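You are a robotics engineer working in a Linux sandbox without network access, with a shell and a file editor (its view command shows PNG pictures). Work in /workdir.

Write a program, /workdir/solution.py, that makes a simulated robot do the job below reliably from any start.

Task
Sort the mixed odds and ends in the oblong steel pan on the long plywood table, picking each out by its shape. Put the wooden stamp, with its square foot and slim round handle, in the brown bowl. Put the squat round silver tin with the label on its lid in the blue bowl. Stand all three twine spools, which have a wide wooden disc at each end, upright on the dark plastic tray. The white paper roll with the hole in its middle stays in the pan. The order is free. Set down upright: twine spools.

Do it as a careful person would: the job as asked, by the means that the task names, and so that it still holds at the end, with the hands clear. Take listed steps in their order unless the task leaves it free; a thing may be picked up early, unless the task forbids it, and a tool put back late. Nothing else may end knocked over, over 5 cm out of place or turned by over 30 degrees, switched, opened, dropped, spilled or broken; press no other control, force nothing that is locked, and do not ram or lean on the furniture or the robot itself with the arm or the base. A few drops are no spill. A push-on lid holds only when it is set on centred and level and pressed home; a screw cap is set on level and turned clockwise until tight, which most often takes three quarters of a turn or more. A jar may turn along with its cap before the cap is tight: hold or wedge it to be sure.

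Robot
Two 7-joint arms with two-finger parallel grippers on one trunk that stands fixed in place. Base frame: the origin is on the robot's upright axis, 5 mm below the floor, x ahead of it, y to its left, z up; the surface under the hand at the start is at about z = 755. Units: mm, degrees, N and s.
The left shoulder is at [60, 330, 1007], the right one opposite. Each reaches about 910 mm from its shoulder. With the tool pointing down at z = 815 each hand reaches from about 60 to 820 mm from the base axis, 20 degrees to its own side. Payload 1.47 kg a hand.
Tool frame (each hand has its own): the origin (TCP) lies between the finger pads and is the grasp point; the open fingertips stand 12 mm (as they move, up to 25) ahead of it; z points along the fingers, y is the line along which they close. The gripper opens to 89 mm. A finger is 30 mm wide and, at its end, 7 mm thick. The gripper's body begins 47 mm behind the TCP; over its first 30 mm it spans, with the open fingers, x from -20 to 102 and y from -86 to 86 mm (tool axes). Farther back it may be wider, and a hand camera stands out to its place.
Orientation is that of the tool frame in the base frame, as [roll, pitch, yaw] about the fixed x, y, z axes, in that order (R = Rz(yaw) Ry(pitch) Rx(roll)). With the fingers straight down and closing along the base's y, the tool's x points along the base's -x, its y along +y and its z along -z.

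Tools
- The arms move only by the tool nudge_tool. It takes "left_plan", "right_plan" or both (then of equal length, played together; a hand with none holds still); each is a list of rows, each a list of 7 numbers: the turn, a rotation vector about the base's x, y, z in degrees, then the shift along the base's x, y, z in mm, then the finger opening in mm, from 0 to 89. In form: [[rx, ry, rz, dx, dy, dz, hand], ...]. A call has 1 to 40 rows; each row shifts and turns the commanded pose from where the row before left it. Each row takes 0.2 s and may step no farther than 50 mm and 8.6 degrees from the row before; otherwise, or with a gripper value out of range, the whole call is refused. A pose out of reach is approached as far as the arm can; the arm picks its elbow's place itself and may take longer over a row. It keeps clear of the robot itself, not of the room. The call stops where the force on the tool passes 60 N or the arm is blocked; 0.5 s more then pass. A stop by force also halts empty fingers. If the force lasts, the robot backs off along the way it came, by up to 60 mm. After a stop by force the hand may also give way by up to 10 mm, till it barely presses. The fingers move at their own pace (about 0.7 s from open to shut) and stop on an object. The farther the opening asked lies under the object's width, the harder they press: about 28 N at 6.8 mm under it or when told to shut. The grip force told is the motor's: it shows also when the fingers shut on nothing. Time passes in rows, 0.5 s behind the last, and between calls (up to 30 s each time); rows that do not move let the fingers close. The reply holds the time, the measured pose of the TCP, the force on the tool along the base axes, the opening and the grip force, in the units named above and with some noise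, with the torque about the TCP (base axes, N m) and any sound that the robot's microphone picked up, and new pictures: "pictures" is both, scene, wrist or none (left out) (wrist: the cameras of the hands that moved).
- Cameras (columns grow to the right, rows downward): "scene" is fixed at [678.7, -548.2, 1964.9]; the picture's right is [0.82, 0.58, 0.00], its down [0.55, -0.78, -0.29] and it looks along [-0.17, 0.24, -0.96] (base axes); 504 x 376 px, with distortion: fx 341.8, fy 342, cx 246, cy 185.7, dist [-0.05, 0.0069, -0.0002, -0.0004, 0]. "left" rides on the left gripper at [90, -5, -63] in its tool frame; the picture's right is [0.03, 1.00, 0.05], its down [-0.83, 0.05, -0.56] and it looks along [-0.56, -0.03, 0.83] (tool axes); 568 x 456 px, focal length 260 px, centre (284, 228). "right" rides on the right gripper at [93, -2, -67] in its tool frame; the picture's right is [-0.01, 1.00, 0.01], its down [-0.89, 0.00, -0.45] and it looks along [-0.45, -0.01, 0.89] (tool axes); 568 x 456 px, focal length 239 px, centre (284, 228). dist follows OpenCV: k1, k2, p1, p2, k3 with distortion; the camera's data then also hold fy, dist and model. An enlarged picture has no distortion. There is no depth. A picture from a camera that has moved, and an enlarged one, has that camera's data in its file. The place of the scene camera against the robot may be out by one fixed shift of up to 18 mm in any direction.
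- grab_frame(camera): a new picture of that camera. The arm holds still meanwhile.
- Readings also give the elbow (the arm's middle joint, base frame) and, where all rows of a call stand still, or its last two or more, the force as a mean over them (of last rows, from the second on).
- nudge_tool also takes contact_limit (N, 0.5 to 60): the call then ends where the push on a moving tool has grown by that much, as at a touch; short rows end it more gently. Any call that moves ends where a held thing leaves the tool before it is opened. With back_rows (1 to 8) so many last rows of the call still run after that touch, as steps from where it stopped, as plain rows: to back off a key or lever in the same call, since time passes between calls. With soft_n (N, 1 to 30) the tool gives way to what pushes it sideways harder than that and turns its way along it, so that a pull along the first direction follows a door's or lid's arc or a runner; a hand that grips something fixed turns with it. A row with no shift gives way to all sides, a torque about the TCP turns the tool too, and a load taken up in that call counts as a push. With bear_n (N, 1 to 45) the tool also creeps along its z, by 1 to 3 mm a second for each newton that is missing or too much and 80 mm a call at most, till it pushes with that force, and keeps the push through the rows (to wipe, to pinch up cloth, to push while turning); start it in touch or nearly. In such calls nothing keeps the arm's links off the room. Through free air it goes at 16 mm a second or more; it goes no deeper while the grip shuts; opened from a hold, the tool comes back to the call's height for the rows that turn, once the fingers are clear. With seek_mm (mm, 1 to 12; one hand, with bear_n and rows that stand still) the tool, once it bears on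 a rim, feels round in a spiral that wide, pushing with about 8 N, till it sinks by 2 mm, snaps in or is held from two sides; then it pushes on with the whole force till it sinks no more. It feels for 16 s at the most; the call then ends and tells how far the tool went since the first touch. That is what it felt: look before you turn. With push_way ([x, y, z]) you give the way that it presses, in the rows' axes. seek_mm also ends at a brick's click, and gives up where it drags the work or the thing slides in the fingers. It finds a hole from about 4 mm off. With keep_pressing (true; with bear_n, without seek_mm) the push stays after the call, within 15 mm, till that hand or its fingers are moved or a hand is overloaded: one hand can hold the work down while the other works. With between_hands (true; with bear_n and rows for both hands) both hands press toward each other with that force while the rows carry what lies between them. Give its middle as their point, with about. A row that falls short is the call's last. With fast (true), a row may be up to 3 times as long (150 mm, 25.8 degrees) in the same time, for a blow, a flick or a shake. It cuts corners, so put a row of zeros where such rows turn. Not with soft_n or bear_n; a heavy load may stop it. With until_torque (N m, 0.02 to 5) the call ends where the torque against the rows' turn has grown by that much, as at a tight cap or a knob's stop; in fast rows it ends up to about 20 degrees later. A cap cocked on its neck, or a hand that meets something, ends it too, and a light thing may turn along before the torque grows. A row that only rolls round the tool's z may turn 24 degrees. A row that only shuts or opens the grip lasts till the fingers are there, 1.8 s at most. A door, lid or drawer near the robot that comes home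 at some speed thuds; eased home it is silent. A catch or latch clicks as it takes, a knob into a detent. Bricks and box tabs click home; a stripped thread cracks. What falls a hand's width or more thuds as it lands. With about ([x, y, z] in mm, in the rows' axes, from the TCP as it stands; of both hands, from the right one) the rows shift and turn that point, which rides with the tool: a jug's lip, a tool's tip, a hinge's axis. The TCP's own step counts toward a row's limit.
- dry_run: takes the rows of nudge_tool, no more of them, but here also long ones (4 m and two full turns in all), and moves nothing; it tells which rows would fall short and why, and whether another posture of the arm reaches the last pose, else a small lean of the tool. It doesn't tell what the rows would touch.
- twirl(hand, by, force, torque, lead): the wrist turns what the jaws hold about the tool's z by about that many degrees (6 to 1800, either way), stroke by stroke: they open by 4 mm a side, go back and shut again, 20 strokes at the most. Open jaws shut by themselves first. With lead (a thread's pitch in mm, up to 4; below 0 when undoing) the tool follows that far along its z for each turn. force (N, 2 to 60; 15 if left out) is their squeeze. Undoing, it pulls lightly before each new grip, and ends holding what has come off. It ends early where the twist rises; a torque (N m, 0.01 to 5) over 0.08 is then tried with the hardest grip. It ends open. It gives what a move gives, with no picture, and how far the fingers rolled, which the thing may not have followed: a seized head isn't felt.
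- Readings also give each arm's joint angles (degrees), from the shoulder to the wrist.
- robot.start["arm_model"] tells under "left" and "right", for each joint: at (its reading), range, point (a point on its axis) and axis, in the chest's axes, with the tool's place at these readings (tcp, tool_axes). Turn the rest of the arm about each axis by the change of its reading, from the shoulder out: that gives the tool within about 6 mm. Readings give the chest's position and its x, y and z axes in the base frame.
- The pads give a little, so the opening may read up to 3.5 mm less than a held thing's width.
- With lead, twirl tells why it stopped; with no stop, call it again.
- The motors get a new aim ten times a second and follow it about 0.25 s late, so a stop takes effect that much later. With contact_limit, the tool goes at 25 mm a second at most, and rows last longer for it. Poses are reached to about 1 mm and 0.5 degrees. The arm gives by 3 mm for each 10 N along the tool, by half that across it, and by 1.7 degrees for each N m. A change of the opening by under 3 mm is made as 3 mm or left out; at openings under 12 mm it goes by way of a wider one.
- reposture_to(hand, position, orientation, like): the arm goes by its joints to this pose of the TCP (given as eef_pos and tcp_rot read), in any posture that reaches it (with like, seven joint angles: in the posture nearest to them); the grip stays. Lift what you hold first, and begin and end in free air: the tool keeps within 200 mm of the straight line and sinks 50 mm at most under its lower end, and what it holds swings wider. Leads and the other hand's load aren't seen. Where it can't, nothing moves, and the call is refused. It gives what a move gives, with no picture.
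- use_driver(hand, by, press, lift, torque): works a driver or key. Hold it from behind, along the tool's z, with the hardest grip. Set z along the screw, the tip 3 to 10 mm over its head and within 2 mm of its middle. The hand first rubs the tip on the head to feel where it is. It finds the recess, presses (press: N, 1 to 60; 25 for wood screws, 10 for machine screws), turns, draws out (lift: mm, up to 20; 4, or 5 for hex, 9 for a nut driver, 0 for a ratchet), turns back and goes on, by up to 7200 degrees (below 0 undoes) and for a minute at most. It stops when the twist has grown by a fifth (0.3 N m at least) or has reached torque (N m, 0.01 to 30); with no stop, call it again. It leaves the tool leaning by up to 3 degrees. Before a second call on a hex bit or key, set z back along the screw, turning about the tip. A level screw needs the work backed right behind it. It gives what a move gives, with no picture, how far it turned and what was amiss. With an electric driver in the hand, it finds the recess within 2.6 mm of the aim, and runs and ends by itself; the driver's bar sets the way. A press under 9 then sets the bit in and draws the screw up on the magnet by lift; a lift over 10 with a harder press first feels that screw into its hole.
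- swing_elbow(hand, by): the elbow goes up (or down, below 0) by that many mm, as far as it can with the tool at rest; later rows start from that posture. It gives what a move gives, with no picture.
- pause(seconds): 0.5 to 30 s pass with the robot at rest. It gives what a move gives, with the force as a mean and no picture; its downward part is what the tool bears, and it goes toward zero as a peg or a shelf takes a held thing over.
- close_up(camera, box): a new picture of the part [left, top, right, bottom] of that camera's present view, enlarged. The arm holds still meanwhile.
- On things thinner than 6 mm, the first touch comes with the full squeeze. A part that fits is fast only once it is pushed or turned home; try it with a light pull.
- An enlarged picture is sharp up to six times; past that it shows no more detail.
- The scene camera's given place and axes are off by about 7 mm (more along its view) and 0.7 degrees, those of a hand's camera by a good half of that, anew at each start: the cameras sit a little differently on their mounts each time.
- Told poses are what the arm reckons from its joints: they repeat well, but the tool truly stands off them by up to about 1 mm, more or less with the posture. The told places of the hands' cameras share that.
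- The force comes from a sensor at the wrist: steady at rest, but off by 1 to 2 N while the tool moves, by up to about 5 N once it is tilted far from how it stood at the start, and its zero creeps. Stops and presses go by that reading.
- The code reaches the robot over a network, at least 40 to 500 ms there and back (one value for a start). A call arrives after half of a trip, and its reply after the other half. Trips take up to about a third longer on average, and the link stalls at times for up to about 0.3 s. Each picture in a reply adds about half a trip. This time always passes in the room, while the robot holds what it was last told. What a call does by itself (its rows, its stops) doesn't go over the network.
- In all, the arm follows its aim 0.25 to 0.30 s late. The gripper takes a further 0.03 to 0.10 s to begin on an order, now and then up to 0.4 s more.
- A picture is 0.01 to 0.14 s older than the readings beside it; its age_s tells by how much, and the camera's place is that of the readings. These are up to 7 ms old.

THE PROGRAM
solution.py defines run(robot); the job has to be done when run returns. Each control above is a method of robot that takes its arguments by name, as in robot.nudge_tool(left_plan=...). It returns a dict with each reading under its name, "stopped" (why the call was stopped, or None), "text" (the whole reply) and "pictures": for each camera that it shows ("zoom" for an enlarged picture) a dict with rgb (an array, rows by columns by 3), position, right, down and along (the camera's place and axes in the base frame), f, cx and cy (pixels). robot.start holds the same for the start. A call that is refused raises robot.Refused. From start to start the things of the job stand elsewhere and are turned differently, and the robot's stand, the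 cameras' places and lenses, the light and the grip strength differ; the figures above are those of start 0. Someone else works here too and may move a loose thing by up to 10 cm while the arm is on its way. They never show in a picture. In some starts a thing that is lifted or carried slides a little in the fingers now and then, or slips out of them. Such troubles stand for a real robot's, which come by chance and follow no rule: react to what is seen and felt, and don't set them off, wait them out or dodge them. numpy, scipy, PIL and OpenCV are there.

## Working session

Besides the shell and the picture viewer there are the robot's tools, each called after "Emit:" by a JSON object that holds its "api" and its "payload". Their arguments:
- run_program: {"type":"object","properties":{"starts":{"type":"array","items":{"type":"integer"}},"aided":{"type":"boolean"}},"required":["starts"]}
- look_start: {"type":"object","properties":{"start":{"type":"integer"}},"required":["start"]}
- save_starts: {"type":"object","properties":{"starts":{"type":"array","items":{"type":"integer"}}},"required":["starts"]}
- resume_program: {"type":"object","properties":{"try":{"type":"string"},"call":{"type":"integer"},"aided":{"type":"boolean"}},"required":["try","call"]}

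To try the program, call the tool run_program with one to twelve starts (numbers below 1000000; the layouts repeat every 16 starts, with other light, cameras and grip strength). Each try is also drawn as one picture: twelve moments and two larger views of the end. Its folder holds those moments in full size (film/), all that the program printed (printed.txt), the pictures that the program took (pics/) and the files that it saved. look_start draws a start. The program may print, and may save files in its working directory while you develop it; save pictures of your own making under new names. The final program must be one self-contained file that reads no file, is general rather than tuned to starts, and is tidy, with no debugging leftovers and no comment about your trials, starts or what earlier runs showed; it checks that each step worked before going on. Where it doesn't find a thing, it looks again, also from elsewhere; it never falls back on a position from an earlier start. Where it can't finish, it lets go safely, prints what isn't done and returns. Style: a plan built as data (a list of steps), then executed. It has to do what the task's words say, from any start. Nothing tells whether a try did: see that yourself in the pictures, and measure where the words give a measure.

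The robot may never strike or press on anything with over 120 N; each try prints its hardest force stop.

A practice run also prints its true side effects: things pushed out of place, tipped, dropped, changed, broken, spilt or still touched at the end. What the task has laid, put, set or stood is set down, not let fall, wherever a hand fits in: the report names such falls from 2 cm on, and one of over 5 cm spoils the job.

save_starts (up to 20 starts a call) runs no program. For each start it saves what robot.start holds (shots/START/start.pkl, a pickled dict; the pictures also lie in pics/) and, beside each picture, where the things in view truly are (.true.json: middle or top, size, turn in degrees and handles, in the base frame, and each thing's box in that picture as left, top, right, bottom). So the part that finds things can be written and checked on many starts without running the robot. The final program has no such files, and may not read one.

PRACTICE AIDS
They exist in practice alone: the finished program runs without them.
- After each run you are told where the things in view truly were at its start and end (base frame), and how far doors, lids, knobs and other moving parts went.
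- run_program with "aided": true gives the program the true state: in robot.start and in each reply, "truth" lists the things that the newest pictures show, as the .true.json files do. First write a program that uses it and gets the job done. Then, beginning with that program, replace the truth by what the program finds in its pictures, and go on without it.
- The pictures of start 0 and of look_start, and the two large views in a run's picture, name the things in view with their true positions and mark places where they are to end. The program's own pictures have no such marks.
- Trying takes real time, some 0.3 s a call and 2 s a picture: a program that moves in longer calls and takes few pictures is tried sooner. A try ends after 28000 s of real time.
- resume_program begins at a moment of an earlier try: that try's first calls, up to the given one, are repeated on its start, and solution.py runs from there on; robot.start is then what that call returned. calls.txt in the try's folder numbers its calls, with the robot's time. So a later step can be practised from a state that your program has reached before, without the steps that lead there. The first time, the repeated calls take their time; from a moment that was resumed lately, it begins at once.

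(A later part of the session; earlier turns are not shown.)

```bash
cd /workdir && wc -l src/*.py dev/*.py && cat src/a_shapes.py src/b_vision.py
```

```text
   179 src/a_shapes.py
   333 src/b_vision.py
   167 src/c_arm.py
   200 src/d_plan.py
   178 src/e_survey.py
   185 src/f_job.py
    92 dev/aided_job.py
   521 dev/aided_solution_v1.py
    35 dev/b_hold.py
    28 dev/base.py
    17 dev/brief.py
    45 dev/data.py
    19 dev/geo.py
    48 dev/harness.py
    18 dev/mkbench.py
    12 dev/mont.py
    18 dev/plantest.py
     5 dev/show.py
    32 dev/t_adj.py
    22 dev/t_cal.py
    10 dev/t_diff.py
    21 dev/t_held.py
    16 dev/t_hold.py
    30 dev/t_loops.py
    19 dev/t_loops2.py
    24 dev/t_small.py
    39 dev/t_track.py
    15 dev/tile.py
    13 dev/tr.py
  2341 total
"""Sorts the odds and ends of a steel pan into two bowls and onto a tray.

Everything is found by fitting its shape to the pictures. Each round surveys the table, builds
a plan (a list of steps) for whatever is not yet in its place and executes it. A step that finds
something amiss ends the round, and the next round starts from what is then seen.
Units: mm, degrees and N, in the robot's base frame.
"""
from collections import Counter, namedtuple
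from dataclasses import dataclass, field, replace
from functools import lru_cache
from itertools import product

import cv2
import numpy as np
from scipy.optimize import least_squares, minimize
from scipy.spatial.transform import Rotation

# ---------------------------------------------------------------- the job

GOALS = {"spool": "tray", "stamp": "brown bowl", "tin": "blue bowl", "roll": "pan"}
COUNTS = {"roll": 1, "spool": 3, "tin": 1, "stamp": 1}
MUST_STAND = {"spool"}
HOLDERS = ("tray", "pan", "blue bowl", "brown bowl")
ROUGH_TABLE_Z = 755.0

UP = np.array([0.0, 0.0, 1.0])


class Setback(Exception):
    """A step did not work out; the table has to be surveyed again."""


# ---------------------------------------------------------------- geometry

def wrap(angle):
    return (angle + 180.0) % 360.0 - 180.0


def heading(azimuth):
    return np.array([np.cos(np.radians(azimuth)), np.sin(np.radians(azimuth)), 0.0])


def azimuth_of(vector):
    return float(np.degrees(np.arctan2(vector[1], vector[0])))


def unit(vectors):
    return vectors / (np.linalg.norm(vectors, axis=-1, keepdims=True) + 1e-9)


def apart(a, b):
    """Distance as seen from above."""
    return np.linalg.norm((a - b)[..., :2], axis=-1)


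def frame(yaw, tilt):
    """Axes whose z leans by tilt toward the azimuth yaw."""
    out, side = heading(yaw), heading(yaw + 90.0)
    cos, sin = np.cos(np.radians(tilt)), np.sin(np.radians(tilt))
    return np.column_stack([cos * out - sin * UP, side, sin * out + cos * UP])


def grid(half_x, half_y, step):
    """Level offsets that cover a rectangle."""
    xs, ys = (np.arange(-(half // step), half // step + 1) * step for half in (half_x, half_y))
    return np.stack(np.meshgrid(xs, ys, [0.0]), axis=-1).reshape(-1, 3)


def box_distance(x, y, half_x, half_y, corner):
    """Signed distance to a rectangle with rounded corners."""
    dx, dy = np.abs(x) - half_x + corner, np.abs(y) - half_y + corner
    outside = np.sqrt(np.maximum(dx, 0) ** 2 + np.maximum(dy, 0) ** 2)
    return outside + np.minimum(np.maximum(dx, dy), 0) - corner


# ---------------------------------------------------------------- shapes

# half: half the extent along the shape's own axes, whose origin is its middle.
Shape = namedtuple("Shape", "half corner")
SHAPES = {
    "spool": Shape((22, 22, 22), 22), "tin": Shape((25, 25, 17.5), 25), "roll": Shape((26, 26, 20), 26),
    "stamp": Shape((16, 16, 29), 1), "pan": Shape((85, 150, 32.5), 20), "tray": Shape((140, 200, 8), 15),
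    "blue bowl": Shape((62, 62, 28.5), 62), "brown bowl": Shape((62, 62, 28.5), 62),
}
WALL = 4.0
BOWL_FLOOR_RADIUS = 27.0


@dataclass(eq=False)
class Thing:
    kind: str
    at: np.ndarray
    yaw: float = 0.0
    tilt: float = 0.0
    scale: float = 1.0
    score: float = 0.0

    @property
    def axes(self):
        return frame(self.yaw, self.tilt)

    @property
    def half(self):
        return self.scale * np.array(SHAPES[self.kind].half)

    @property
    def stands(self):
        return abs(np.sin(np.radians(self.tilt))) < 0.2

    @property
    def extent(self):
        """Half its length along its heading, half its width and half its height, as it lies."""
        x, y, z = self.half
        cos, sin = abs(np.cos(np.radians(self.tilt))), abs(np.sin(np.radians(self.tilt)))
        return np.array([cos * x + sin * z, y, cos * z + sin * x])

    @property
    def top(self):
        return self.at[2] + self.extent[2]

    @property
    def bottom(self):
        return self.at[2] - self.extent[2]

    def place(self, points):
        """Points of the shape in the base frame."""
        return self.at + self.scale * np.asarray(points, float) @ self.axes.T

    def outside_by(self, points):
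        """How far points lie outside the footprint (negative: inside)."""
        local = (points - self.at) @ frame(self.yaw, 0.0)
        corner = self.scale * SHAPES[self.kind].corner if self.stands else 1.0
        return box_distance(local[..., 0], local[..., 1], *self.extent[:2], corner)

    def distance(self, points):
        """Distance of points to the thing or, if it is a holder, to its walls."""
        level, above = self.outside_by(points), points[..., 2] - self.top
        if self.kind.endswith("bowl"):
            slope = (self.half[0] - WALL - BOWL_FLOOR_RADIUS) / (2 * self.half[2] - WALL)
            inner = (slope * np.minimum(above, 0) - level - WALL) / np.hypot(1, slope)
            level = np.maximum(level, inner)
        elif self.kind in HOLDERS:
            level = np.maximum(level - 2 * WALL, -level - WALL)
        clear = np.sqrt(np.maximum(level, 0) ** 2 + np.maximum(above, 0) ** 2)
        return clear + np.minimum(np.maximum(level, above), 0)


@dataclass
class Table:
    """What is known of the table: its height, what stands on it, and points where it is bare."""
    z: float
    holders: dict = field(default_factory=dict)
    things: list = field(default_factory=list)
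    bare: np.ndarray = None

    @property
    def walls(self):
        """The holders that are high enough to hide a thing."""
        return [holder for holder in self.holders.values() if holder.kind != "tray"]

    def obstacles(self, but=None):
        return [thing for thing in (*self.holders.values(), *self.things) if thing is not but]

    def floor_of(self, holder):
        return np.append(holder.at[:2], self.z + WALL)

    def in_place(self, thing):
        holder = self.holders.get(GOALS[thing.kind])
        return (holder is not None and holder.outside_by(thing.at) < -thing.half.min()
                and (thing.stands or thing.kind not in MUST_STAND))

    def misplaced(self):
        return [thing for thing in self.things if not self.in_place(thing)]

    def unseen(self):
        """The kinds of all that belongs to the job and has not been found."""
        found = Counter(thing.kind for thing in self.obstacles())
        return list((Counter(HOLDERS) + Counter(COUNTS) - found).elements())


# ---------------------------------------------------------------- how the shapes look

# A solid section between two heights, with its radius (or half side) at each of them.
Part = namedtuple("Part", "low high low_radius high_radius square", defaults=[False])
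# A level loop round the axis; a circle unless half_y and corner are given.
Loop = namedtuple("Loop", "z half_x half_y corner", defaults=[None, None])
# The solid parts, the edges as (loop, weight) and the colours as (loop, colour).
Look = namedtuple("Look", "parts edges colours")


def bowl_look(colour):
    return Look([], [(Loop(28, 61), 1.0)],
                [(Loop(20, 51), colour), (Loop(5, 40), colour), (Loop(-10, 32), colour)])


LOOKS = {
    "spool": Look([Part(-22, -18, 22, 22), Part(-18, 18, 19, 19), Part(18, 22, 22, 22)],
                  [(Loop(z, 21.7), weight) for z, weight in ((-22, 1), (-18, 0.4), (18, 0.4), (22, 1))],
                  [(Loop(z, radius), "wood") for z, radius in ((-22, 8), (-22, 17), (22, 8), (22, 17))]
                  + [(Loop(z, 19), "twine") for z in (-10, 0, 10)]),
    "tin": Look([Part(-16, 16.5, 24, 24.7)],
                [(Loop(-16, 24), 0.6), (Loop(16.5, 24.6), 1), (Loop(17.5, 19), 1)],
                [(Loop(z, radius), "silver") for z, radius in
                 ((17.5, 6), (17.5, 16), (-16, 6), (-16, 16), (0, 25))]),
    "roll": Look([Part(-20, 20, 26, 26)],
                 [(Loop(z, radius), weight) for z in (-20, 20) for radius, weight in ((25.8, 1), (10, 2))],
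                 [(Loop(z, radius), colour) for z in (-20, 20)
                  for radius, colour in ((5, "shade"), (18, "silver"))] + [(Loop(0, 26), "silver")]),
    "stamp": Look([Part(-29, -11, 16, 16, True), Part(-11, 28.5, 8.5, 12.8)],
                  [(Loop(-29, 15.5, 15.5, 1), 0.5), (Loop(-11, 15.7, 15.7, 1), 0.7), (Loop(28.5, 12.8), 1.5)],
                  [(Loop(29, 7), "wood"), (Loop(15, 11), "wood"), (Loop(0, 9.6), "wood"),
                   (Loop(-11, 12.5, 12.5, 1), "wood"), (Loop(-18, 16, 16, 1), "wood")]),
    "pan": Look([], [(Loop(33, 93.3, 158.4, 28), 1), (Loop(32.5, 82, 146.8, 17), 0.6)],
                [(Loop(32.5, 87.5, 152.5, 22), "silver"), (Loop(32.5, 65, 130, 20), "silver"),
                 (Loop(32.5, 104, 169, 38), "wood")]),
    "tray": Look([], [(Loop(4, 140, 200, 15), 1)],
                 [(Loop(4, 125, 185, 15), "dark"), (Loop(0, 70, 120, 15), "dark"),
                  (Loop(0, 158, 218, 30), "wood")]),
    "blue bowl": bowl_look("blue"),
    "brown bowl": bowl_look("brown"),
}

# What shows of a shape from one side, in the shape's own frame.
Sketch = namedtuple("Sketch", "points tangents weights patches colours")


@lru_cache(maxsize=None)
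def loop_points(loop, count):
    """Evenly spaced points of a loop, their tangents and their spacing."""
    half = np.array([loop.half_x, loop.half_y or loop.half_x])
    corner = loop.corner or loop.half_x
    angles = np.radians(np.arange(1, 363, 2))
    rays = np.column_stack([np.cos(angles), np.sin(angles)])
    line = np.column_stack([np.sign(rays) * (half - corner) + corner * rays, np.full(len(rays), loop.z)])
    run = np.concatenate([[0], np.cumsum(np.linalg.norm(np.diff(line, axis=0), axis=1))])
    stops = (np.arange(count) + 0.5) * run[-1] / count
    behind, ahead = (np.column_stack([np.interp(stops + lead, run, axis) for axis in line.T])
                     for lead in (-0.1, 0.1))
    return (behind + ahead) / 2, unit(ahead - behind), run[-1] / count


def in_sight(parts, points, eye):
    """Which points of a shape its own parts do not hide from the eye."""
    probes = points[:, None] + unit(eye - points)[:, None] * np.arange(1.0, 70.0, 1.5)[:, None]
    hidden = np.zeros(len(points), bool)
    for part in parts:
        share = (probes[..., 2] - part.low) / (part.high - part.low)
        radius = part.low_radius + share * (part.high_radius - part.low_radius)
        off_axis = np.linalg.norm(probes[..., :2], ord=np.inf if part.square else 2, axis=-1)
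        within = (probes[..., 2] > part.low + 0.2) & (probes[..., 2] < part.high - 0.2)
        hidden |= (within & (off_axis < radius - 0.7)).any(axis=1)
    return ~hidden


def sketch_of(thing, eye):
    look = LOOKS[thing.kind]
    eye = (eye - thing.at) @ thing.axes / thing.scale
    edges = []
    for loop, weight in look.edges:
        points, tangents, spacing = loop_points(loop, 36 if look.parts else 90)
        edges.append((points, tangents, np.full(len(points), weight * spacing)))
    for part in look.parts:
        off_axis = np.hypot(eye[0], eye[1])
        graze = np.degrees(np.arccos(min(1.0, part.low_radius / (off_axis + 1e-9))))
        for azimuth in (45, 135, 225, 315) if part.square else azimuth_of(eye) + np.array([-graze, graze]):
            out = heading(azimuth) * (np.sqrt(2) if part.square else 1.0)
            low, high = part.low_radius * out + part.low * UP, part.high_radius * out + part.high * UP
            count = int((part.high - part.low) // 5) if graze > 0 else 0
            points = low + (np.arange(count)[:, None] + 0.5) / max(count, 1) * (high - low)
            edges.append((points, np.tile(unit(high - low), (count, 1)), np.full(count, 5.0)))
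    points, tangents, weights = (np.concatenate(column) for column in zip(*edges))
    weights = weights * np.linalg.norm(np.cross(tangents, unit(eye - points)), axis=1)
    if look.parts:
        # Edges close to the ground are blurred by the thing's shadow.
        weights = weights * np.interp(thing.place(points)[:, 2] - thing.bottom, (0, 25), (0.35, 1.0))
    count = 10 if look.parts else 20
    patches = np.concatenate([loop_points(loop, count)[0] for loop, _ in look.colours])
    colours = np.repeat([colour for _, colour in look.colours], count)
    seen, shown = in_sight(look.parts, points, eye), in_sight(look.parts, patches, eye)
    return Sketch(points[seen], tangents[seen], weights[seen], patches[shown], colours[shown])


# ---------------------------------------------------------------- pictures

def ramp(values, zero, one):
    return np.clip((values - zero) / (one - zero), 0.0, 1.0)


def sample(image, pixels):
    """The image's values at a table of (column, row) positions."""
    return cv2.remap(image, (pixels - 0.5).astype(np.float32), None, cv2.INTER_LINEAR)


class View:
    """A picture together with the place and lens of the camera that took it."""

    def __init__(self, camera, picture, fix):
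        self.camera = camera
        self.rgb = np.asarray(picture["rgb"], np.float32)
        self.focal, self.centre = picture["f"], np.array([picture["cx"], picture["cy"]])
        self.told_eye = np.array(picture["position"], float)
        self.told_axes = np.column_stack([picture[name] for name in ("right", "down", "along")])
        self.eye, self.axes = self.mounted(fix)
        self.free = np.zeros(self.rgb.shape[:2], np.float32)
        self.free[3:-3, 3:-3] = 1.0
        self.colours = self.colour_maps()
        self.edge_maps = {}

    def mounted(self, fix):
        """The camera's place and axes after a correction: a shift and a turn in its own axes."""
        turn = Rotation.from_rotvec(fix[3:], degrees=True).as_matrix()
        return self.told_eye + self.told_axes @ fix[:3], self.told_axes @ turn

    def project(self, points, fix=None):
        eye, axes = (self.eye, self.axes) if fix is None else self.mounted(fix)
        local = (points - eye) @ axes
        return self.centre + self.focal * local[..., :2] / np.maximum(local[..., 2:], 5.0)

    def pixels_per_mm(self, point):
        return self.focal / max((point - self.eye) @ self.axes[:, 2], 50.0)

    def blank(self, points, margin=6.0):
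        """Leaves out the part of the picture that a convex body covers."""
        hull = cv2.convexHull(np.clip(self.project(points), -5000, 5000).astype(np.int32))
        cv2.fillConvexPoly(self.free, hull, 0.0)
        cv2.polylines(self.free, [hull], True, 0.0, int(2 * margin * self.pixels_per_mm(points[0])) + 1)

    def colour_maps(self):
        """For each colour name, how well each pixel fits it."""
        smooth = cv2.GaussianBlur(self.rgb, (0, 0), 1.0)
        red, blue, value = smooth[..., 0], smooth[..., 2], smooth.mean(axis=2)
        warmth = (red - blue) / (red + blue + 10.0)
        wood = ramp(warmth, 0.14, 0.26)
        plain = ramp(np.abs(warmth - 0.05), 0.26, 0.15)
        light = value / max(np.average(value, weights=wood + 1e-6), 1.0)
        maps = {"wood": wood * ramp(light, 0.25, 0.4), "twine": ramp(warmth, 0.08, 0.22),
                "silver": plain * ramp(light, 0.4, 0.65), "shade": ramp(light, 1.4, 0.9),
                "dark": ramp(light, 0.85, 0.55) * ramp(warmth, 0.5, 0.35),
                "blue": ramp(warmth, -0.06, -0.18), "brown": wood * ramp(light, 1.05, 0.8)}
        return {name: image.astype(np.float32) for name, image in maps.items()}

    def edge_map(self, blur):
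        """Cosine and sine of twice the edges' direction, scaled to near 1 on any clear edge."""
        level = int(round(2 * np.log2(max(blur, 1.0))))
        if level not in self.edge_maps:
            sigma = 2 ** (level / 2)
            red, green, blue = np.moveaxis(np.sqrt(self.rgb + 8.0), 2, 0)
            channels = np.dstack([(red + green + blue) / 3, 0.8 * (red - blue), red - green])
            smooth = cv2.GaussianBlur(channels, (0, 0), sigma)
            dx, dy = (cv2.Sobel(smooth, cv2.CV_32F, *order, scale=sigma / 8) for order in ((1, 0), (0, 1)))
            xx, xy, yy = (dx * dx).sum(axis=2), (dx * dy).sum(axis=2), (dy * dy).sum(axis=2)
            strength = np.sqrt(xx + yy) + 1e-6
            peak = cv2.dilate(strength, np.ones((2 * int(2 * sigma) + 1,) * 2, np.uint8))
            self.edge_maps[level] = np.dstack([xx - yy, 2 * xy]) / (strength * np.hypot(peak, 0.12))[..., None]
        return self.edge_maps[level]

    def shows(self, points, pixels, walls):
        """1 where points are in the picture and not behind the hand or a holder's wall."""
        shown = sample(self.free, pixels)
        for holder in walls:
            share = np.maximum(holder.top - points[..., 2:], 0) / (self.eye[2] - points[..., 2:])
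            passing = holder.outside_by(points + share * (self.eye - points))
            inside = holder.outside_by(points) < 0
            shown = shown * ((share[..., 0] == 0) | np.where(inside, passing < -WALL, passing > WALL))
        return shown

    def share_shown(self, thing, walls=()):
        """How much of a thing's outline is in sight."""
        sketch = sketch_of(thing, self.eye)
        points = thing.place(sketch.points)[None]
        return np.average(self.shows(points, self.project(points), walls)[0], weights=sketch.weights)

    def colour_share(self, colour, points):
        """For each row of points, the share of those in sight that have a colour."""
        pixels = self.project(points)
        shown = sample(self.free, pixels)
        return (sample(self.colours[colour], pixels) * shown).sum(axis=1) / (shown.sum(axis=1) + 1e-6)

    def rate(self, sketch, places, axes, blur_mm, walls=()):
        """How well the sketch fits the picture at each of many places, from 0 to 1."""
        turn = np.swapaxes(axes, -1, -2)
        points = places[:, None] + sketch.points @ turn
        pixels = self.project(points)
        along = unit(self.project(points + sketch.tangents @ turn) - pixels)
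        edges = sample(self.edge_map(blur_mm * self.pixels_per_mm(places.mean(axis=0))), pixels)
        match = (edges[..., 0] * (along[..., 1] ** 2 - along[..., 0] ** 2)
                 - 2 * edges[..., 1] * along[..., 0] * along[..., 1])
        weights = sketch.weights * self.shows(points, pixels, walls)
        seen = weights.sum(axis=1)
        outline = (match * weights).sum(axis=1) / np.maximum(seen, 0.4 * sketch.weights.sum())
        return outline * self.rate_colours(sketch, places, axes, walls)

    def rate_colours(self, sketch, places, axes, walls=()):
        points = places[:, None] + sketch.patches @ np.swapaxes(axes, -1, -2)
        pixels = self.project(points)
        fits = np.zeros(pixels.shape[:2])
        for colour in set(sketch.colours):
            which = sketch.colours == colour
            fits[:, which] = sample(self.colours[colour], pixels[:, which])
        shown = self.shows(points, pixels, walls)
        return (fits * shown).sum(axis=1) / np.maximum(shown.sum(axis=1), 0.3 * len(sketch.patches))


# ---------------------------------------------------------------- fitting shapes to pictures

def refine(views, thing, step, walls=(), free=("x", "y", "yaw", "scale")):
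    """Climbs to the best fit near a guess, in ever finer steps."""
    names = ("x", "y", "z", "yaw", "tilt", "scale")
    round_about = SHAPES[thing.kind].corner == SHAPES[thing.kind].half[0]
    if round_about and thing.tilt % 180 == 0 and "tilt" not in free:
        free = [name for name in free if name != "yaw"]
    size = thing.half.max()
    moves = np.array(list(product(*[(0, -1, 1) if name in free else (0,) for name in names])))
    moves = moves * [1, 1, 1, np.degrees(1 / size), np.degrees(1 / size), 0.5 / size]
    state = np.array([*thing.at, thing.yaw, thing.tilt, thing.scale])
    first_scale = thing.scale
    while step > 0.15:
        sketches = [sketch_of(thing, view.eye) for view in views]
        for _ in range(6):
            states = state + step * moves
            axes = Rotation.from_euler("ZY", states[:, 3:5], degrees=True).as_matrix() * states[:, 5, None, None]
            scores = np.mean([view.rate(sketch, states[:, :3], axes, 0.7 * step, walls)
                              for view, sketch in zip(views, sketches)], axis=0)
            scores -= 2.0 * (states[:, 5] - first_scale) ** 2 + 3.0 * np.maximum(abs(states[:, 5] - 1) - 0.12, 0)
            best = int(scores.argmax())
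            state = states[best]
            if best == 0:
                break
        thing = Thing(thing.kind, state[:3], *state[3:], score=scores[best])
        step /= 2.0
    return thing


def search(views, guesses, offsets, step, walls=(), keep=1):
    """Tries each guess at each offset and refines the best few that lie apart; best first."""
    trials = []
    for guess in guesses:
        sketches = [sketch_of(guess, view.eye) for view in views]
        places, axes = guess.at + offsets, guess.axes * guess.scale
        if len(places) > 100:
            colours = np.mean([view.rate_colours(sketch, places, axes, walls)
                               for view, sketch in zip(views, sketches)], axis=0)
            places = places[colours >= max(0.4, 0.75 * colours.max())]
        if len(places):
            scores = np.mean([view.rate(sketch, places, axes, 0.6 * step, walls)
                              for view, sketch in zip(views, sketches)], axis=0)
            for _ in range(keep):
                best = int(scores.argmax())
                trials.append(replace(guess, at=places[best], score=scores[best]))
                scores[apart(places, places[best]) < guess.half.min()] = 0.0
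    leaders = []
    for trial in sorted(trials, key=lambda trial: -trial.score):
        near = [other for other in leaders if apart(other.at, trial.at) < trial.half.min()]
        if trial.score > 0.12 and len(near) < 2 and len(leaders) < 2 * keep:
            leaders.append(trial)
    return sorted((refine(views, leader, 0.7 * step, walls) for leader in leaders),
                  key=lambda thing: -thing.score)


def resting(kind, point, yaw=0.0, tilt=0.0):
    """A thing of its usual size that rests on a point."""
    thing = Thing(kind, np.array(point, float), yaw, tilt)
    return replace(thing, at=thing.at + thing.extent[2] * UP)


def track(view, thing, reach, walls=()):
    """The thing's best fit within reach of where it was; its score is 0 if there is none."""
    step = min(reach / 3.0, thing.half.min() / 8.0)
    found = search([view], [thing], grid(reach, reach, step), step, walls)
    return found[0] if found else replace(thing, score=0.0)


def landmarks(thing):
    """The points of a fitted shape that one picture pins down best."""
    x, y, z = SHAPES[thing.kind].half
    if thing.kind == "pan":
        return thing.place([(0, -y, z), (0, y, z)])
    return thing.place([(0, 0, z * np.sign(thing.axes[2, 2]) if thing.stands else 0)])


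def adjust(sightings, points, fixes):
    """Finds the cameras' mounting errors and the landmarks' places from many sightings.

    Each sighting is (view, landmark numbers, pixels). Returns the fixes, the points and how
    far the sightings still miss, in mm.
    """
    cameras = sorted({view.camera for view, _, _ in sightings})
    spreads = np.array([[12.0] * 3 + [0.7] * 3 if camera == "scene" else [3.0] * 3 + [0.4] * 3
                        for camera in cameras])

    def unpack(values):
        return (dict(zip(cameras, values[:spreads.size].reshape(-1, 6))),
                values[spreads.size:].reshape(-1, 3))

    def misses(values):
        found, places = unpack(values)
        return np.concatenate([(view.project(places[numbers], found[view.camera]) - pixels).ravel()
                               / view.pixels_per_mm(points[numbers].mean(axis=0))
                               for view, numbers, pixels in sightings])

    def residuals(values):
        miss = misses(values) / 0.5
        return np.concatenate([np.sign(miss) * np.sqrt(2 * np.log1p(miss ** 2 / 2)),
                               values[:spreads.size] / spreads.ravel(),
                               (values[spreads.size:] - points.ravel()) / 100.0])

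    first = np.concatenate([fixes[camera] for camera in cameras] + [points.ravel()])
    rough = least_squares(lambda values: np.concatenate([misses(values), residuals(values)[-len(first):]]),
                          first, loss="soft_l1").x
    values = least_squares(residuals, rough).x
    return (*unpack(values), float(np.median(np.abs(misses(values)))))
```

```bash
cd /workdir && cat src/e_survey.py
```

```text
# ---------------------------------------------------------------- surveying the table

FOUND, STILL_THERE = 0.45, 0.33
# Twist, lean and distance of the views of the pan from which a hand's camera is calibrated.
CALIBRATION_VIEWS = ((-85, 5, 270), (0, 32, 290), (0, 0, 230), (85, 5, 270))
WORK_MIDDLE, WORK_HALF = np.array([650.0, 0.0, 0.0]), (500, 950)
# The (yaw, tilt) pairs in which a thing may rest.
ON_ITS_SIDE = [(yaw, 90) for yaw in range(0, 180, 15)]
STANCES = {"spool": [(0, 0)] + ON_ITS_SIDE, "roll": [(0, 0)] + ON_ITS_SIDE,
           "tin": [(0, 0), (0, 180)] + ON_ITS_SIDE,
           "stamp": [(yaw, 0) for yaw in (0, 30, 60)] + [(yaw, 94) for yaw in range(0, 360, 15)]}


def holder_candidates(view, kind, z):
    """The places in a wide view that look most like a holder, the best first."""
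    yaws = [0] if kind.endswith("bowl") else range(0, 180, 10)
    step = SHAPES[kind].half[0] / 6.5
    guesses = [resting(kind, WORK_MIDDLE + z * UP, yaw) for yaw in yaws]
    return search([view], guesses, grid(*WORK_HALF, step), step, keep=3)


def thing_candidates(view, floor, offsets, walls):
    """Fits of every kind of thing, standing and lying, on a piece of floor."""
    found = []
    for kind, standing in product(COUNTS, (True, False)):
        guesses = [resting(kind, floor, *stance) for stance in STANCES[kind]]
        guesses = [guess for guess in guesses if guess.stands == standing]
        found += search([view], guesses, offsets, 3.5, walls, keep=COUNTS[kind] + standing)
    return found


def choose_things(candidates):
    """The best fits that do not overlap, and no more of a kind than the job has."""
    chosen = []
    for thing in sorted(candidates, key=lambda thing: -thing.score):
        overlaps = any(other.outside_by(thing.at) < 0.5 * thing.half.min() for other in chosen)
        wanted = sum(other.kind == thing.kind for other in chosen) < COUNTS[thing.kind]
        if thing.score > FOUND and wanted and not overlaps:
            chosen.append(thing)
    return chosen


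def changed_points(before, after, table):
    """The points of the once bare table where two views from one place differ most."""
    ratio = np.log((after.rgb + 20.0) / (before.rgb + 20.0))
    change = np.abs(cv2.GaussianBlur(ratio - np.median(ratio, axis=(0, 1)), (0, 0), 1.0)).max(axis=2)
    points = WORK_MIDDLE + table.z * UP + grid(*WORK_HALF, 10.0)
    pixels = after.project(points[None] + 20.0 * UP)
    # Closing the gaps in the wood's colour takes in the spots of glare.
    top = cv2.morphologyEx(cv2.blur(before.colours["wood"], (5, 5)), cv2.MORPH_CLOSE, np.ones((35, 35)))
    amounts = sample(cv2.GaussianBlur(change, (0, 0), 3.0) * (top > 0.5), pixels)[0]
    for holder in table.holders.values():
        amounts[holder.outside_by(points) < 10.0] = 0.0
    peaks = []
    while amounts.max() > 0.08 and len(peaks) < 4:
        peaks.append(points[amounts.argmax()])
        amounts[apart(points, peaks[-1]) < 70.0] = 0.0
    return peaks


class Surveyor:
    """Takes the pictures and finds out from them what stands where."""

    def __init__(self, robot, arms):
        self.robot, self.arms = robot, {arm.side: arm for arm in arms}
        self.fixes = {camera: np.zeros(6) for camera in ("scene", *self.arms)}
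        self.table_z, self.calibrated = ROUGH_TABLE_Z, False
        self.first_overview = None

    def look(self, camera, box=None):
        if box is None:
            picture = self.robot.grab_frame(camera=camera)["pictures"][camera]
        else:
            picture = self.robot.close_up(camera=camera, box=[float(edge) for edge in box])["pictures"]["zoom"]
        view = View(camera, picture, self.fixes[camera])
        if camera in self.arms:
            arm = self.arms[camera]
            for side in (-1, 1):
                view.blank(arm.pose.at + finger_points(arm.width, side) @ arm.axes.T, 1.5)
        return view

    def close_up(self, view, point, radius):
        """A new, enlarged view of what lies round a point; None if that is not in the view."""
        size, middle = np.array(view.free.shape[::-1]), view.project(point)
        if np.any(middle < 0) or np.any(middle > size):
            return None
        half = radius * view.pixels_per_mm(point)
        return self.look(view.camera, [*np.maximum(middle - half, 0), *np.minimum(middle + half, size)])

    def overviews(self):
        """Wide views of the table: from above with the arms in two places, then from each hand."""
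        height, width = self.robot.start["pictures"]["scene"]["rgb"].shape[:2]
        for swing in (Arm.PARKED, Arm.PARKED + 25):
            for arm in self.arms.values():
                arm.park(swing)
            # Asked for as an enlargement, the picture comes without distortion.
            yield self.look("scene", [0, 0, width, height])
        for arm in self.arms.values():
            for direction in arm.outer_side * np.array([40, -5, -50]):
                arm.move(arm.pose_at(direction, 470.0, self.table_z + 330.0, direction, 35.0))
                yield self.look(arm.side)
            arm.park()

    def find_holder(self, overview, kind):
        """A holder and a close view of it, or None."""
        for guess in holder_candidates(overview, kind, self.table_z):
            view = self.close_up(overview, guess.at, np.hypot(*guess.half[:2]) + 25.0)
            holder = view and track(view, guess, 12.0)
            if holder and holder.score > FOUND:
                return holder, view
        return None

    def survey(self):
        """Looks, from one place after another, until all that belongs to the job is found."""
        table, candidates = Table(self.table_z), []
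        for overview in self.overviews():
            self.first_overview = self.first_overview or overview
            for holder, view in filter(None, (self.find_holder(overview, kind) for kind in HOLDERS)):
                table.holders.setdefault(holder.kind, holder)
                offsets = grid(*holder.half[:2], 3.5) @ holder.axes.T
                offsets = offsets[holder.outside_by(holder.at + offsets) < -10.0]
                candidates += thing_candidates(view, table.floor_of(holder), offsets, [holder])
            if table.bare is None:
                points = WORK_MIDDLE + table.z * UP + grid(*WORK_HALF, 30.0)
                table.bare = points[overview.colour_share("wood", points[:, None] + grid(80, 80, 20.0)) > 0.97]
            if overview.camera == "scene":
                for point in changed_points(self.first_overview, overview, table):
                    view = self.close_up(overview, point, 110.0)
                    candidates += thing_candidates(view, point, grid(45, 45, 3.5), table.walls) if view else []
            table.things = choose_things(candidates)
            if not table.unseen():
                break
        for arm in self.arms.values():
            arm.park()
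        return table

    def calibrate(self, table):
        """Finds how the cameras really sit, and the table's height, from many views of the pan."""
        pan = table.holders.get("pan")
        if pan is None:
            raise Setback("the pan is not in sight")
        views = [self.close_up(self.first_overview, pan.at, 200.0)]
        for arm in self.arms.values():
            for viewpoint in CALIBRATION_VIEWS:
                arm.move(viewing_pose(arm, pan.at, *viewpoint))
                views.append(self.look(arm.side))
            arm.park()
        things = [thing for thing in table.things if thing.stands and pan.outside_by(thing.at) < 0]
        self.fixes, self.table_z = fit_cameras(list(filter(None, views)), pan, things, self.fixes)
        self.calibrated = True


def fit_cameras(views, pan, things, fixes):
    """The cameras' fixes and the table's height that make all views of the pan agree."""
    marks = [pan] + things
    numbers = [[0, 1]] + [[k + 2] for k in range(len(things))]
    for reach in (60.0, 9.0):
        sightings = []
        for view in views:
            view.eye, view.axes = view.mounted(fixes[view.camera])
            seen = track(view, marks[0], reach)
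            shift = seen.at - marks[0].at
            fits = [seen] + [track(view, replace(thing, at=thing.at + shift), 12.0, [seen]) for thing in marks[1:]]
            sightings += [(view, which, view.project(landmarks(fit)))
                          for fit, which in zip(fits, numbers) if fit.score > FOUND]
        counts = Counter(view.camera for view, _, _ in sightings)
        if min(counts["left"], counts["right"]) < 8:
            raise Setback("the hands' cameras show too little of the pan")
        found, points, miss = adjust(sightings, np.concatenate([landmarks(mark) for mark in marks]), fixes)
        fixes = {**fixes, **found}
        marks = [replace(mark, at=mark.at + (points[which] - landmarks(mark)).mean(axis=0))
                 for mark, which in zip(marks, numbers)]
    if miss > 0.8:
        raise Setback("the views of the pan do not agree")
    floors = [thing.top - 2 * SHAPES[thing.kind].half[2] for thing in marks[1:]]
    return fixes, float(np.median(floors)) - WALL
```

```bash
cd /workdir && cat src/f_job.py dev/harness.py
```

```text
# ---------------------------------------------------------------- doing the job

class Job:
    """Surveys, plans and executes until all is in its place. Each action checks its own result."""

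    ROUNDS = 12

    def __init__(self, robot):
        self.robot = robot
        self.arms = [Arm(robot, "left"), Arm(robot, "right")]
        self.surveyor = Surveyor(robot, self.arms)
        self.table = Table(ROUGH_TABLE_Z)
        self.failed_grasps = []

    def run(self):
        for rounds_left in range(self.ROUNDS, -1, -1):
            try:
                self.table = self.surveyor.survey()
                if not self.surveyor.calibrated:
                    self.surveyor.calibrate(self.table)
                    continue
                plan = build_plan(self.arms, self.table, self.failed_grasps)
                if not plan or not rounds_left:
                    break
                self.execute(plan)
            except (Setback, self.robot.Refused) as trouble:
                print(f"Starting afresh: {trouble}")
        self.report()

    def execute(self, plan):
        for step in plan:
            try:
                getattr(self, step.action)(step.route)
            except (Setback, self.robot.Refused):
                self.failed_grasps.append(step.route.grasp.pose)
                self.withdraw(step)
                raise

    def report(self):
        undone = [f"a {kind} was not found" for kind in self.table.unseen()]
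        undone += [f"a {thing.kind} is not where it belongs ({GOALS[thing.kind]})"
                   for thing in self.table.misplaced()]
        print("Not done: " + "; ".join(undone) if undone else "Done: all things are seen in their places.")

    # The actions of a plan.

    def approach(self, route):
        """Hovers over the thing, and fits the grasp to what the hand's own camera shows."""
        arm, thing, pose = route.arm, route.thing, route.grasp.pose
        for other in self.arms:
            if other is not arm:
                other.park()
        arm.opening = route.grasp.opening
        self.go(arm, pose.raised(LIFT))
        view = self.surveyor.look(arm.side)
        for other in self.table.obstacles():
            if other.kind != "tray" and other.outside_by(thing.at) < 70.0:
                seen = self.confirm(view, other, 8.0)
                if other.kind not in HOLDERS:
                    other.at, other.yaw = seen.at, seen.yaw
        holds = [hold for hold in holds_of(thing) if abs(wrap(hold.azimuth - pose.azimuth)) < 25.0]
        grasp = best_grasp(arm, thing, holds, pose.lean, self.table, self.failed_grasps)
        if grasp is None:
            raise Setback(f"there is no room for the fingers round the {thing.kind}")
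        route.grasp = grasp

    def reach_in(self, route):
        """Lowers the open fingers round the thing, in two stages with a look after each."""
        arm, pose = route.arm, route.grasp.pose
        arm.opening = route.grasp.opening
        self.go(arm, pose.raised(LIFT - 15.0))
        for height in (35.0, 0.0):
            self.go(arm, pose.raised(height), 5.0, touch=4.0)
            self.confirm(self.surveyor.look(arm.side), route.thing, 6.0)

    def take(self, route):
        arm, grasp = route.arm, route.grasp
        arm.grip(0.0)
        if not self.holds(route):
            raise Setback(f"the fingers did not close on the {route.thing.kind}")
        self.haul(route, grasp.pose.raised(LIFT))

    def carry(self, route):
        """Brings the thing to just short of its spot, from where the hand's camera sees that."""
        for _ in range(3):
            self.choose_spot(route)
            pose = route.spot.pose.raised(LIFT)
            self.haul(route, replace(pose, at=pose.at - 55.0 * heading(pose.azimuth)))
            if self.spot_is_as_planned(route):
                return
        raise Setback(f"the place for the {route.thing.kind} is not as it was")

    def set_down(self, route):
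        """Lowers the thing until it touches the floor of its holder."""
        arm = route.arm
        for _ in range(3):
            self.choose_spot(route)
            pose = route.spot.pose
            self.haul(route, pose.raised(LIFT))
            touched = not arm.move(pose.raised(62.0), 5.0, touch=4.0)
            if not touched and self.holds(route) and self.spot_is_as_planned(route):
                touched = not (arm.move(pose.raised(20.0), 5.0, touch=4.0)
                               and arm.move(pose.raised(-20.0), 2.5, touch=3.0))
                if touched and arm.pose.at[2] < pose.at[2] + 24.0 and self.spot_is_as_planned(route):
                    return
            self.haul(route, arm.pose.at_height(pose.at[2] + LIFT))
            self.carry(route)
        raise Setback(f"the {route.thing.kind} does not come to rest where it should")

    def let_go(self, route):
        arm, thing, width = route.arm, route.thing, route.grasp.width
        in_bowl = route.holder and route.holder.kind.endswith("bowl")
        arm.grip(np.clip(2 * BOWL_FLOOR_RADIUS, width + 7.0, width + 16.0) if in_bowl else width + 16.0)
        self.go(arm, route.spot.pose.raised(LIFT + 5.0), 30.0)
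        laid = carried(route.load, route.spot.pose)
        if route.holder and thing.kind in MUST_STAND:
            laid = resting(thing.kind, [*laid.at[:2], self.table.z + WALL])
        seen = self.confirm(self.surveyor.look(arm.side), laid, 15.0)
        thing.at, thing.yaw, thing.tilt = seen.at, seen.yaw, seen.tilt

    # What the actions share.

    def go(self, arm, pose, step=45.0, touch=None):
        if not arm.move(pose, step, touch):
            raise Setback(f"the {arm.side} hand was stopped on its way")

    def holds(self, route):
        return abs(route.arm.width - route.grasp.width) < 9.0

    def haul(self, route, pose):
        """Moves with the thing in the hand."""
        arrived = route.arm.move(pose, 30.0)
        if not self.holds(route):
            raise Setback(f"the {route.thing.kind} slipped out of the fingers")
        if not arrived:
            raise Setback(f"the hand was stopped while it carried the {route.thing.kind}")

    def confirm(self, view, thing, tolerance):
        """The thing as the view shows it, which has to be near where it was. Hidden, it is trusted."""
        walls = () if thing.kind in HOLDERS else self.table.walls
        if view.share_shown(thing, walls) < 0.55:
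            return thing
        seen = track(view, thing, tolerance, walls)
        if seen.score < STILL_THERE or apart(seen.at, thing.at) > tolerance:
            raise Setback(f"the {thing.kind} is not where it was expected")
        return seen

    def choose_spot(self, route):
        spot = best_spot(route.arm, route.load, route.spot.pose.lean, route.holder, self.table)
        if spot is None:
            raise Setback(f"no place for the {route.thing.kind} is within reach")
        route.spot = spot

    def spot_is_as_planned(self, route):
        """Looks past the held thing at its place. A bowl is noted where it is seen."""
        arm, holder = route.arm, route.holder
        view = self.surveyor.look(arm.side)
        held = carried(route.load, arm.pose)
        outline = held.place(sketch_of(held, view.eye).points)
        view.blank(np.concatenate([outline, outline - 8.0 * UP]), 2.0)
        middle = np.append(carried(route.load, route.spot.pose).at[:2], self.table.z)
        if holder and holder.kind.endswith("bowl"):
            seen = track(view, holder, 120.0)
            if seen.score > FOUND:
                holder.at = seen.at
            return seen.score > FOUND and apart(holder.at, middle) < 8.0
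        colour = "wood" if holder is None else "dark" if holder.kind == "tray" else "silver"
        return view.colour_share(colour, middle + grid(30, 30, 5.0)[None])[0] > 0.75

    def withdraw(self, step):
        """After a setback: puts back what the hand still holds, lets go and rises."""
        route, arm, grasp = step.route, step.route.arm, step.route.grasp
        if arm.opening == 0.0:
            arm.grip(0.0)
            if self.holds(route):
                arm.move(arm.pose.at_height(max(arm.pose.at[2], grasp.pose.at[2] + LIFT)), 30.0)
                arm.move(grasp.pose.raised(LIFT), 30.0)
                arm.move(grasp.pose.raised(-10.0), 4.0, touch=4.0)
            arm.grip(grasp.opening)
        arm.park()


def run(robot):
    Job(robot).run()


# ---- dev harness
import pickle, time, builtins
NAMES={'twine spool':'spool','film tin':'tin','label roll':'roll','loyalty stamp':'stamp','steel pan':'pan','black serving tray':'tray','rice bowl':'blue bowl','curry bowl':'brown bowl'}
SHOTS=[]; TAG=['start']; TRUTH=[]
def log(*a):
    with open("log.txt","a") as f: f.write(" ".join(str(x) for x in a)+"\n")
def print(*a): log('PRINT',*a); builtins.print(*a)
def err(t):
    c=[u for u in TRUTH if NAMES.get(u['name'])==t.kind]
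    if not c: return ''
    u=min(c,key=lambda u:np.linalg.norm(t.at-u['centre'])); return ' e'+','.join('%.0f'%x for x in t.at-u['centre'])+(f" y{t.yaw:.0f}/{u['yaw']} t{t.tilt:.0f}/{u['tilt']}" if u['tilt']>3 or t.tilt else '')
def desc(t): return f"{t.kind[:5]} {t.score:.2f}{err(t)}"
class Proxy:
    def __init__(s,r): s.r=r; s.start=r.start; s.Refused=r.Refused
    def __getattr__(s,n):
        def f(**k):
            o=getattr(s.r,n)(**k)
            if o.get('stopped') and TAG[0].split()[0]!='set_down' or 'out of reach' in o.get('text',''): log('    STOP',TAG[0],str(o['stopped'])[:120],[l[:150] for l in o['text'].split('\n') if 'out of reach' in l])
            if n in('grab_frame','close_up'):
                if not TAG[0].startswith('survey'): TRUTH.clear()
                TRUTH.extend(o.get('truth',[])); cam=k['camera']
                SHOTS.append(dict(tag=TAG[0],pic=o['pictures']['zoom' if n=='close_up' else cam],truth=o.get('truth',[]),side=None if cam=='scene' else cam,reading=s.__dict__.get('last'),fix=s.job.surveyor.fixes[cam],z=s.job.surveyor.table_z))
            else: s.last={a:b for a,b in o.items() if a not in('pictures','truth','text')}
            return o
        return f
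def wrapm(cls,name,after):
    f=getattr(cls,name)
    def g(self,*a):
        if name in ACTIONS: TAG[0]=name+' '+a[0].thing.kind
        elif name in('survey','calibrate'): TAG[0]=name; TRUTH.clear()
        t0=time.process_time(); o=f(self,*a); after(self,a,o,time.process_time()-t0); return o
    setattr(cls,name,g)
wrapm(Surveyor,'survey',lambda s,a,o,t:log('SURVEY',' | '.join(desc(t) for t in o.obstacles()),o.unseen(),'cpu %.0f'%t,'pics',len(SHOTS)))
wrapm(Surveyor,'calibrate',lambda s,a,o,t:log('CAL z %.1f'%s.table_z,{k:v.round(1).tolist() for k,v in s.fixes.items()},'cpu %.0f'%t))
wrapm(Job,'confirm',lambda s,a,o,t:log('    conf',TAG[0].split()[0],'hidden '+o.kind if o is a[1] else desc(o)+' d%.1f'%apart(o.at,a[1].at)))
wrapm(Job,'approach',lambda s,a,o,t:log(' ROUTE',a[0].thing.kind,a[0].arm.side,'lean',a[0].grasp.pose.lean,a[0].spot.pose.lean,'tw %.0f open %.0f merit %.1f'%(a[0].arm.twist(a[0].grasp.pose),a[0].grasp.opening,a[0].grasp.merit),a[0].holder and a[0].holder.kind))
wrapm(Job,'take',lambda s,a,o,t:log('    took w',a[0].arm.width))
wrapm(Job,'spot_is_as_planned',lambda s,a,o,t:log('    spot',o,desc(a[0].holder) if a[0].holder else ''))
wrapm(Job,'set_down',lambda s,a,o,t:log('    set dz %.1f'%(a[0].arm.pose.at[2]-a[0].spot.pose.at[2]),'w',a[0].arm.width))
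for n in('reach_in','carry','let_go'): wrapm(Job,n,lambda *a:None)
HOOK=None
def run(robot):
    p=Proxy(robot); job=p.job=Job(p)
    if HOOK: HOOK(job,robot)
    try: job.run()
    finally: pickle.dump(SHOTS,open('shots.pkl','wb'))
```

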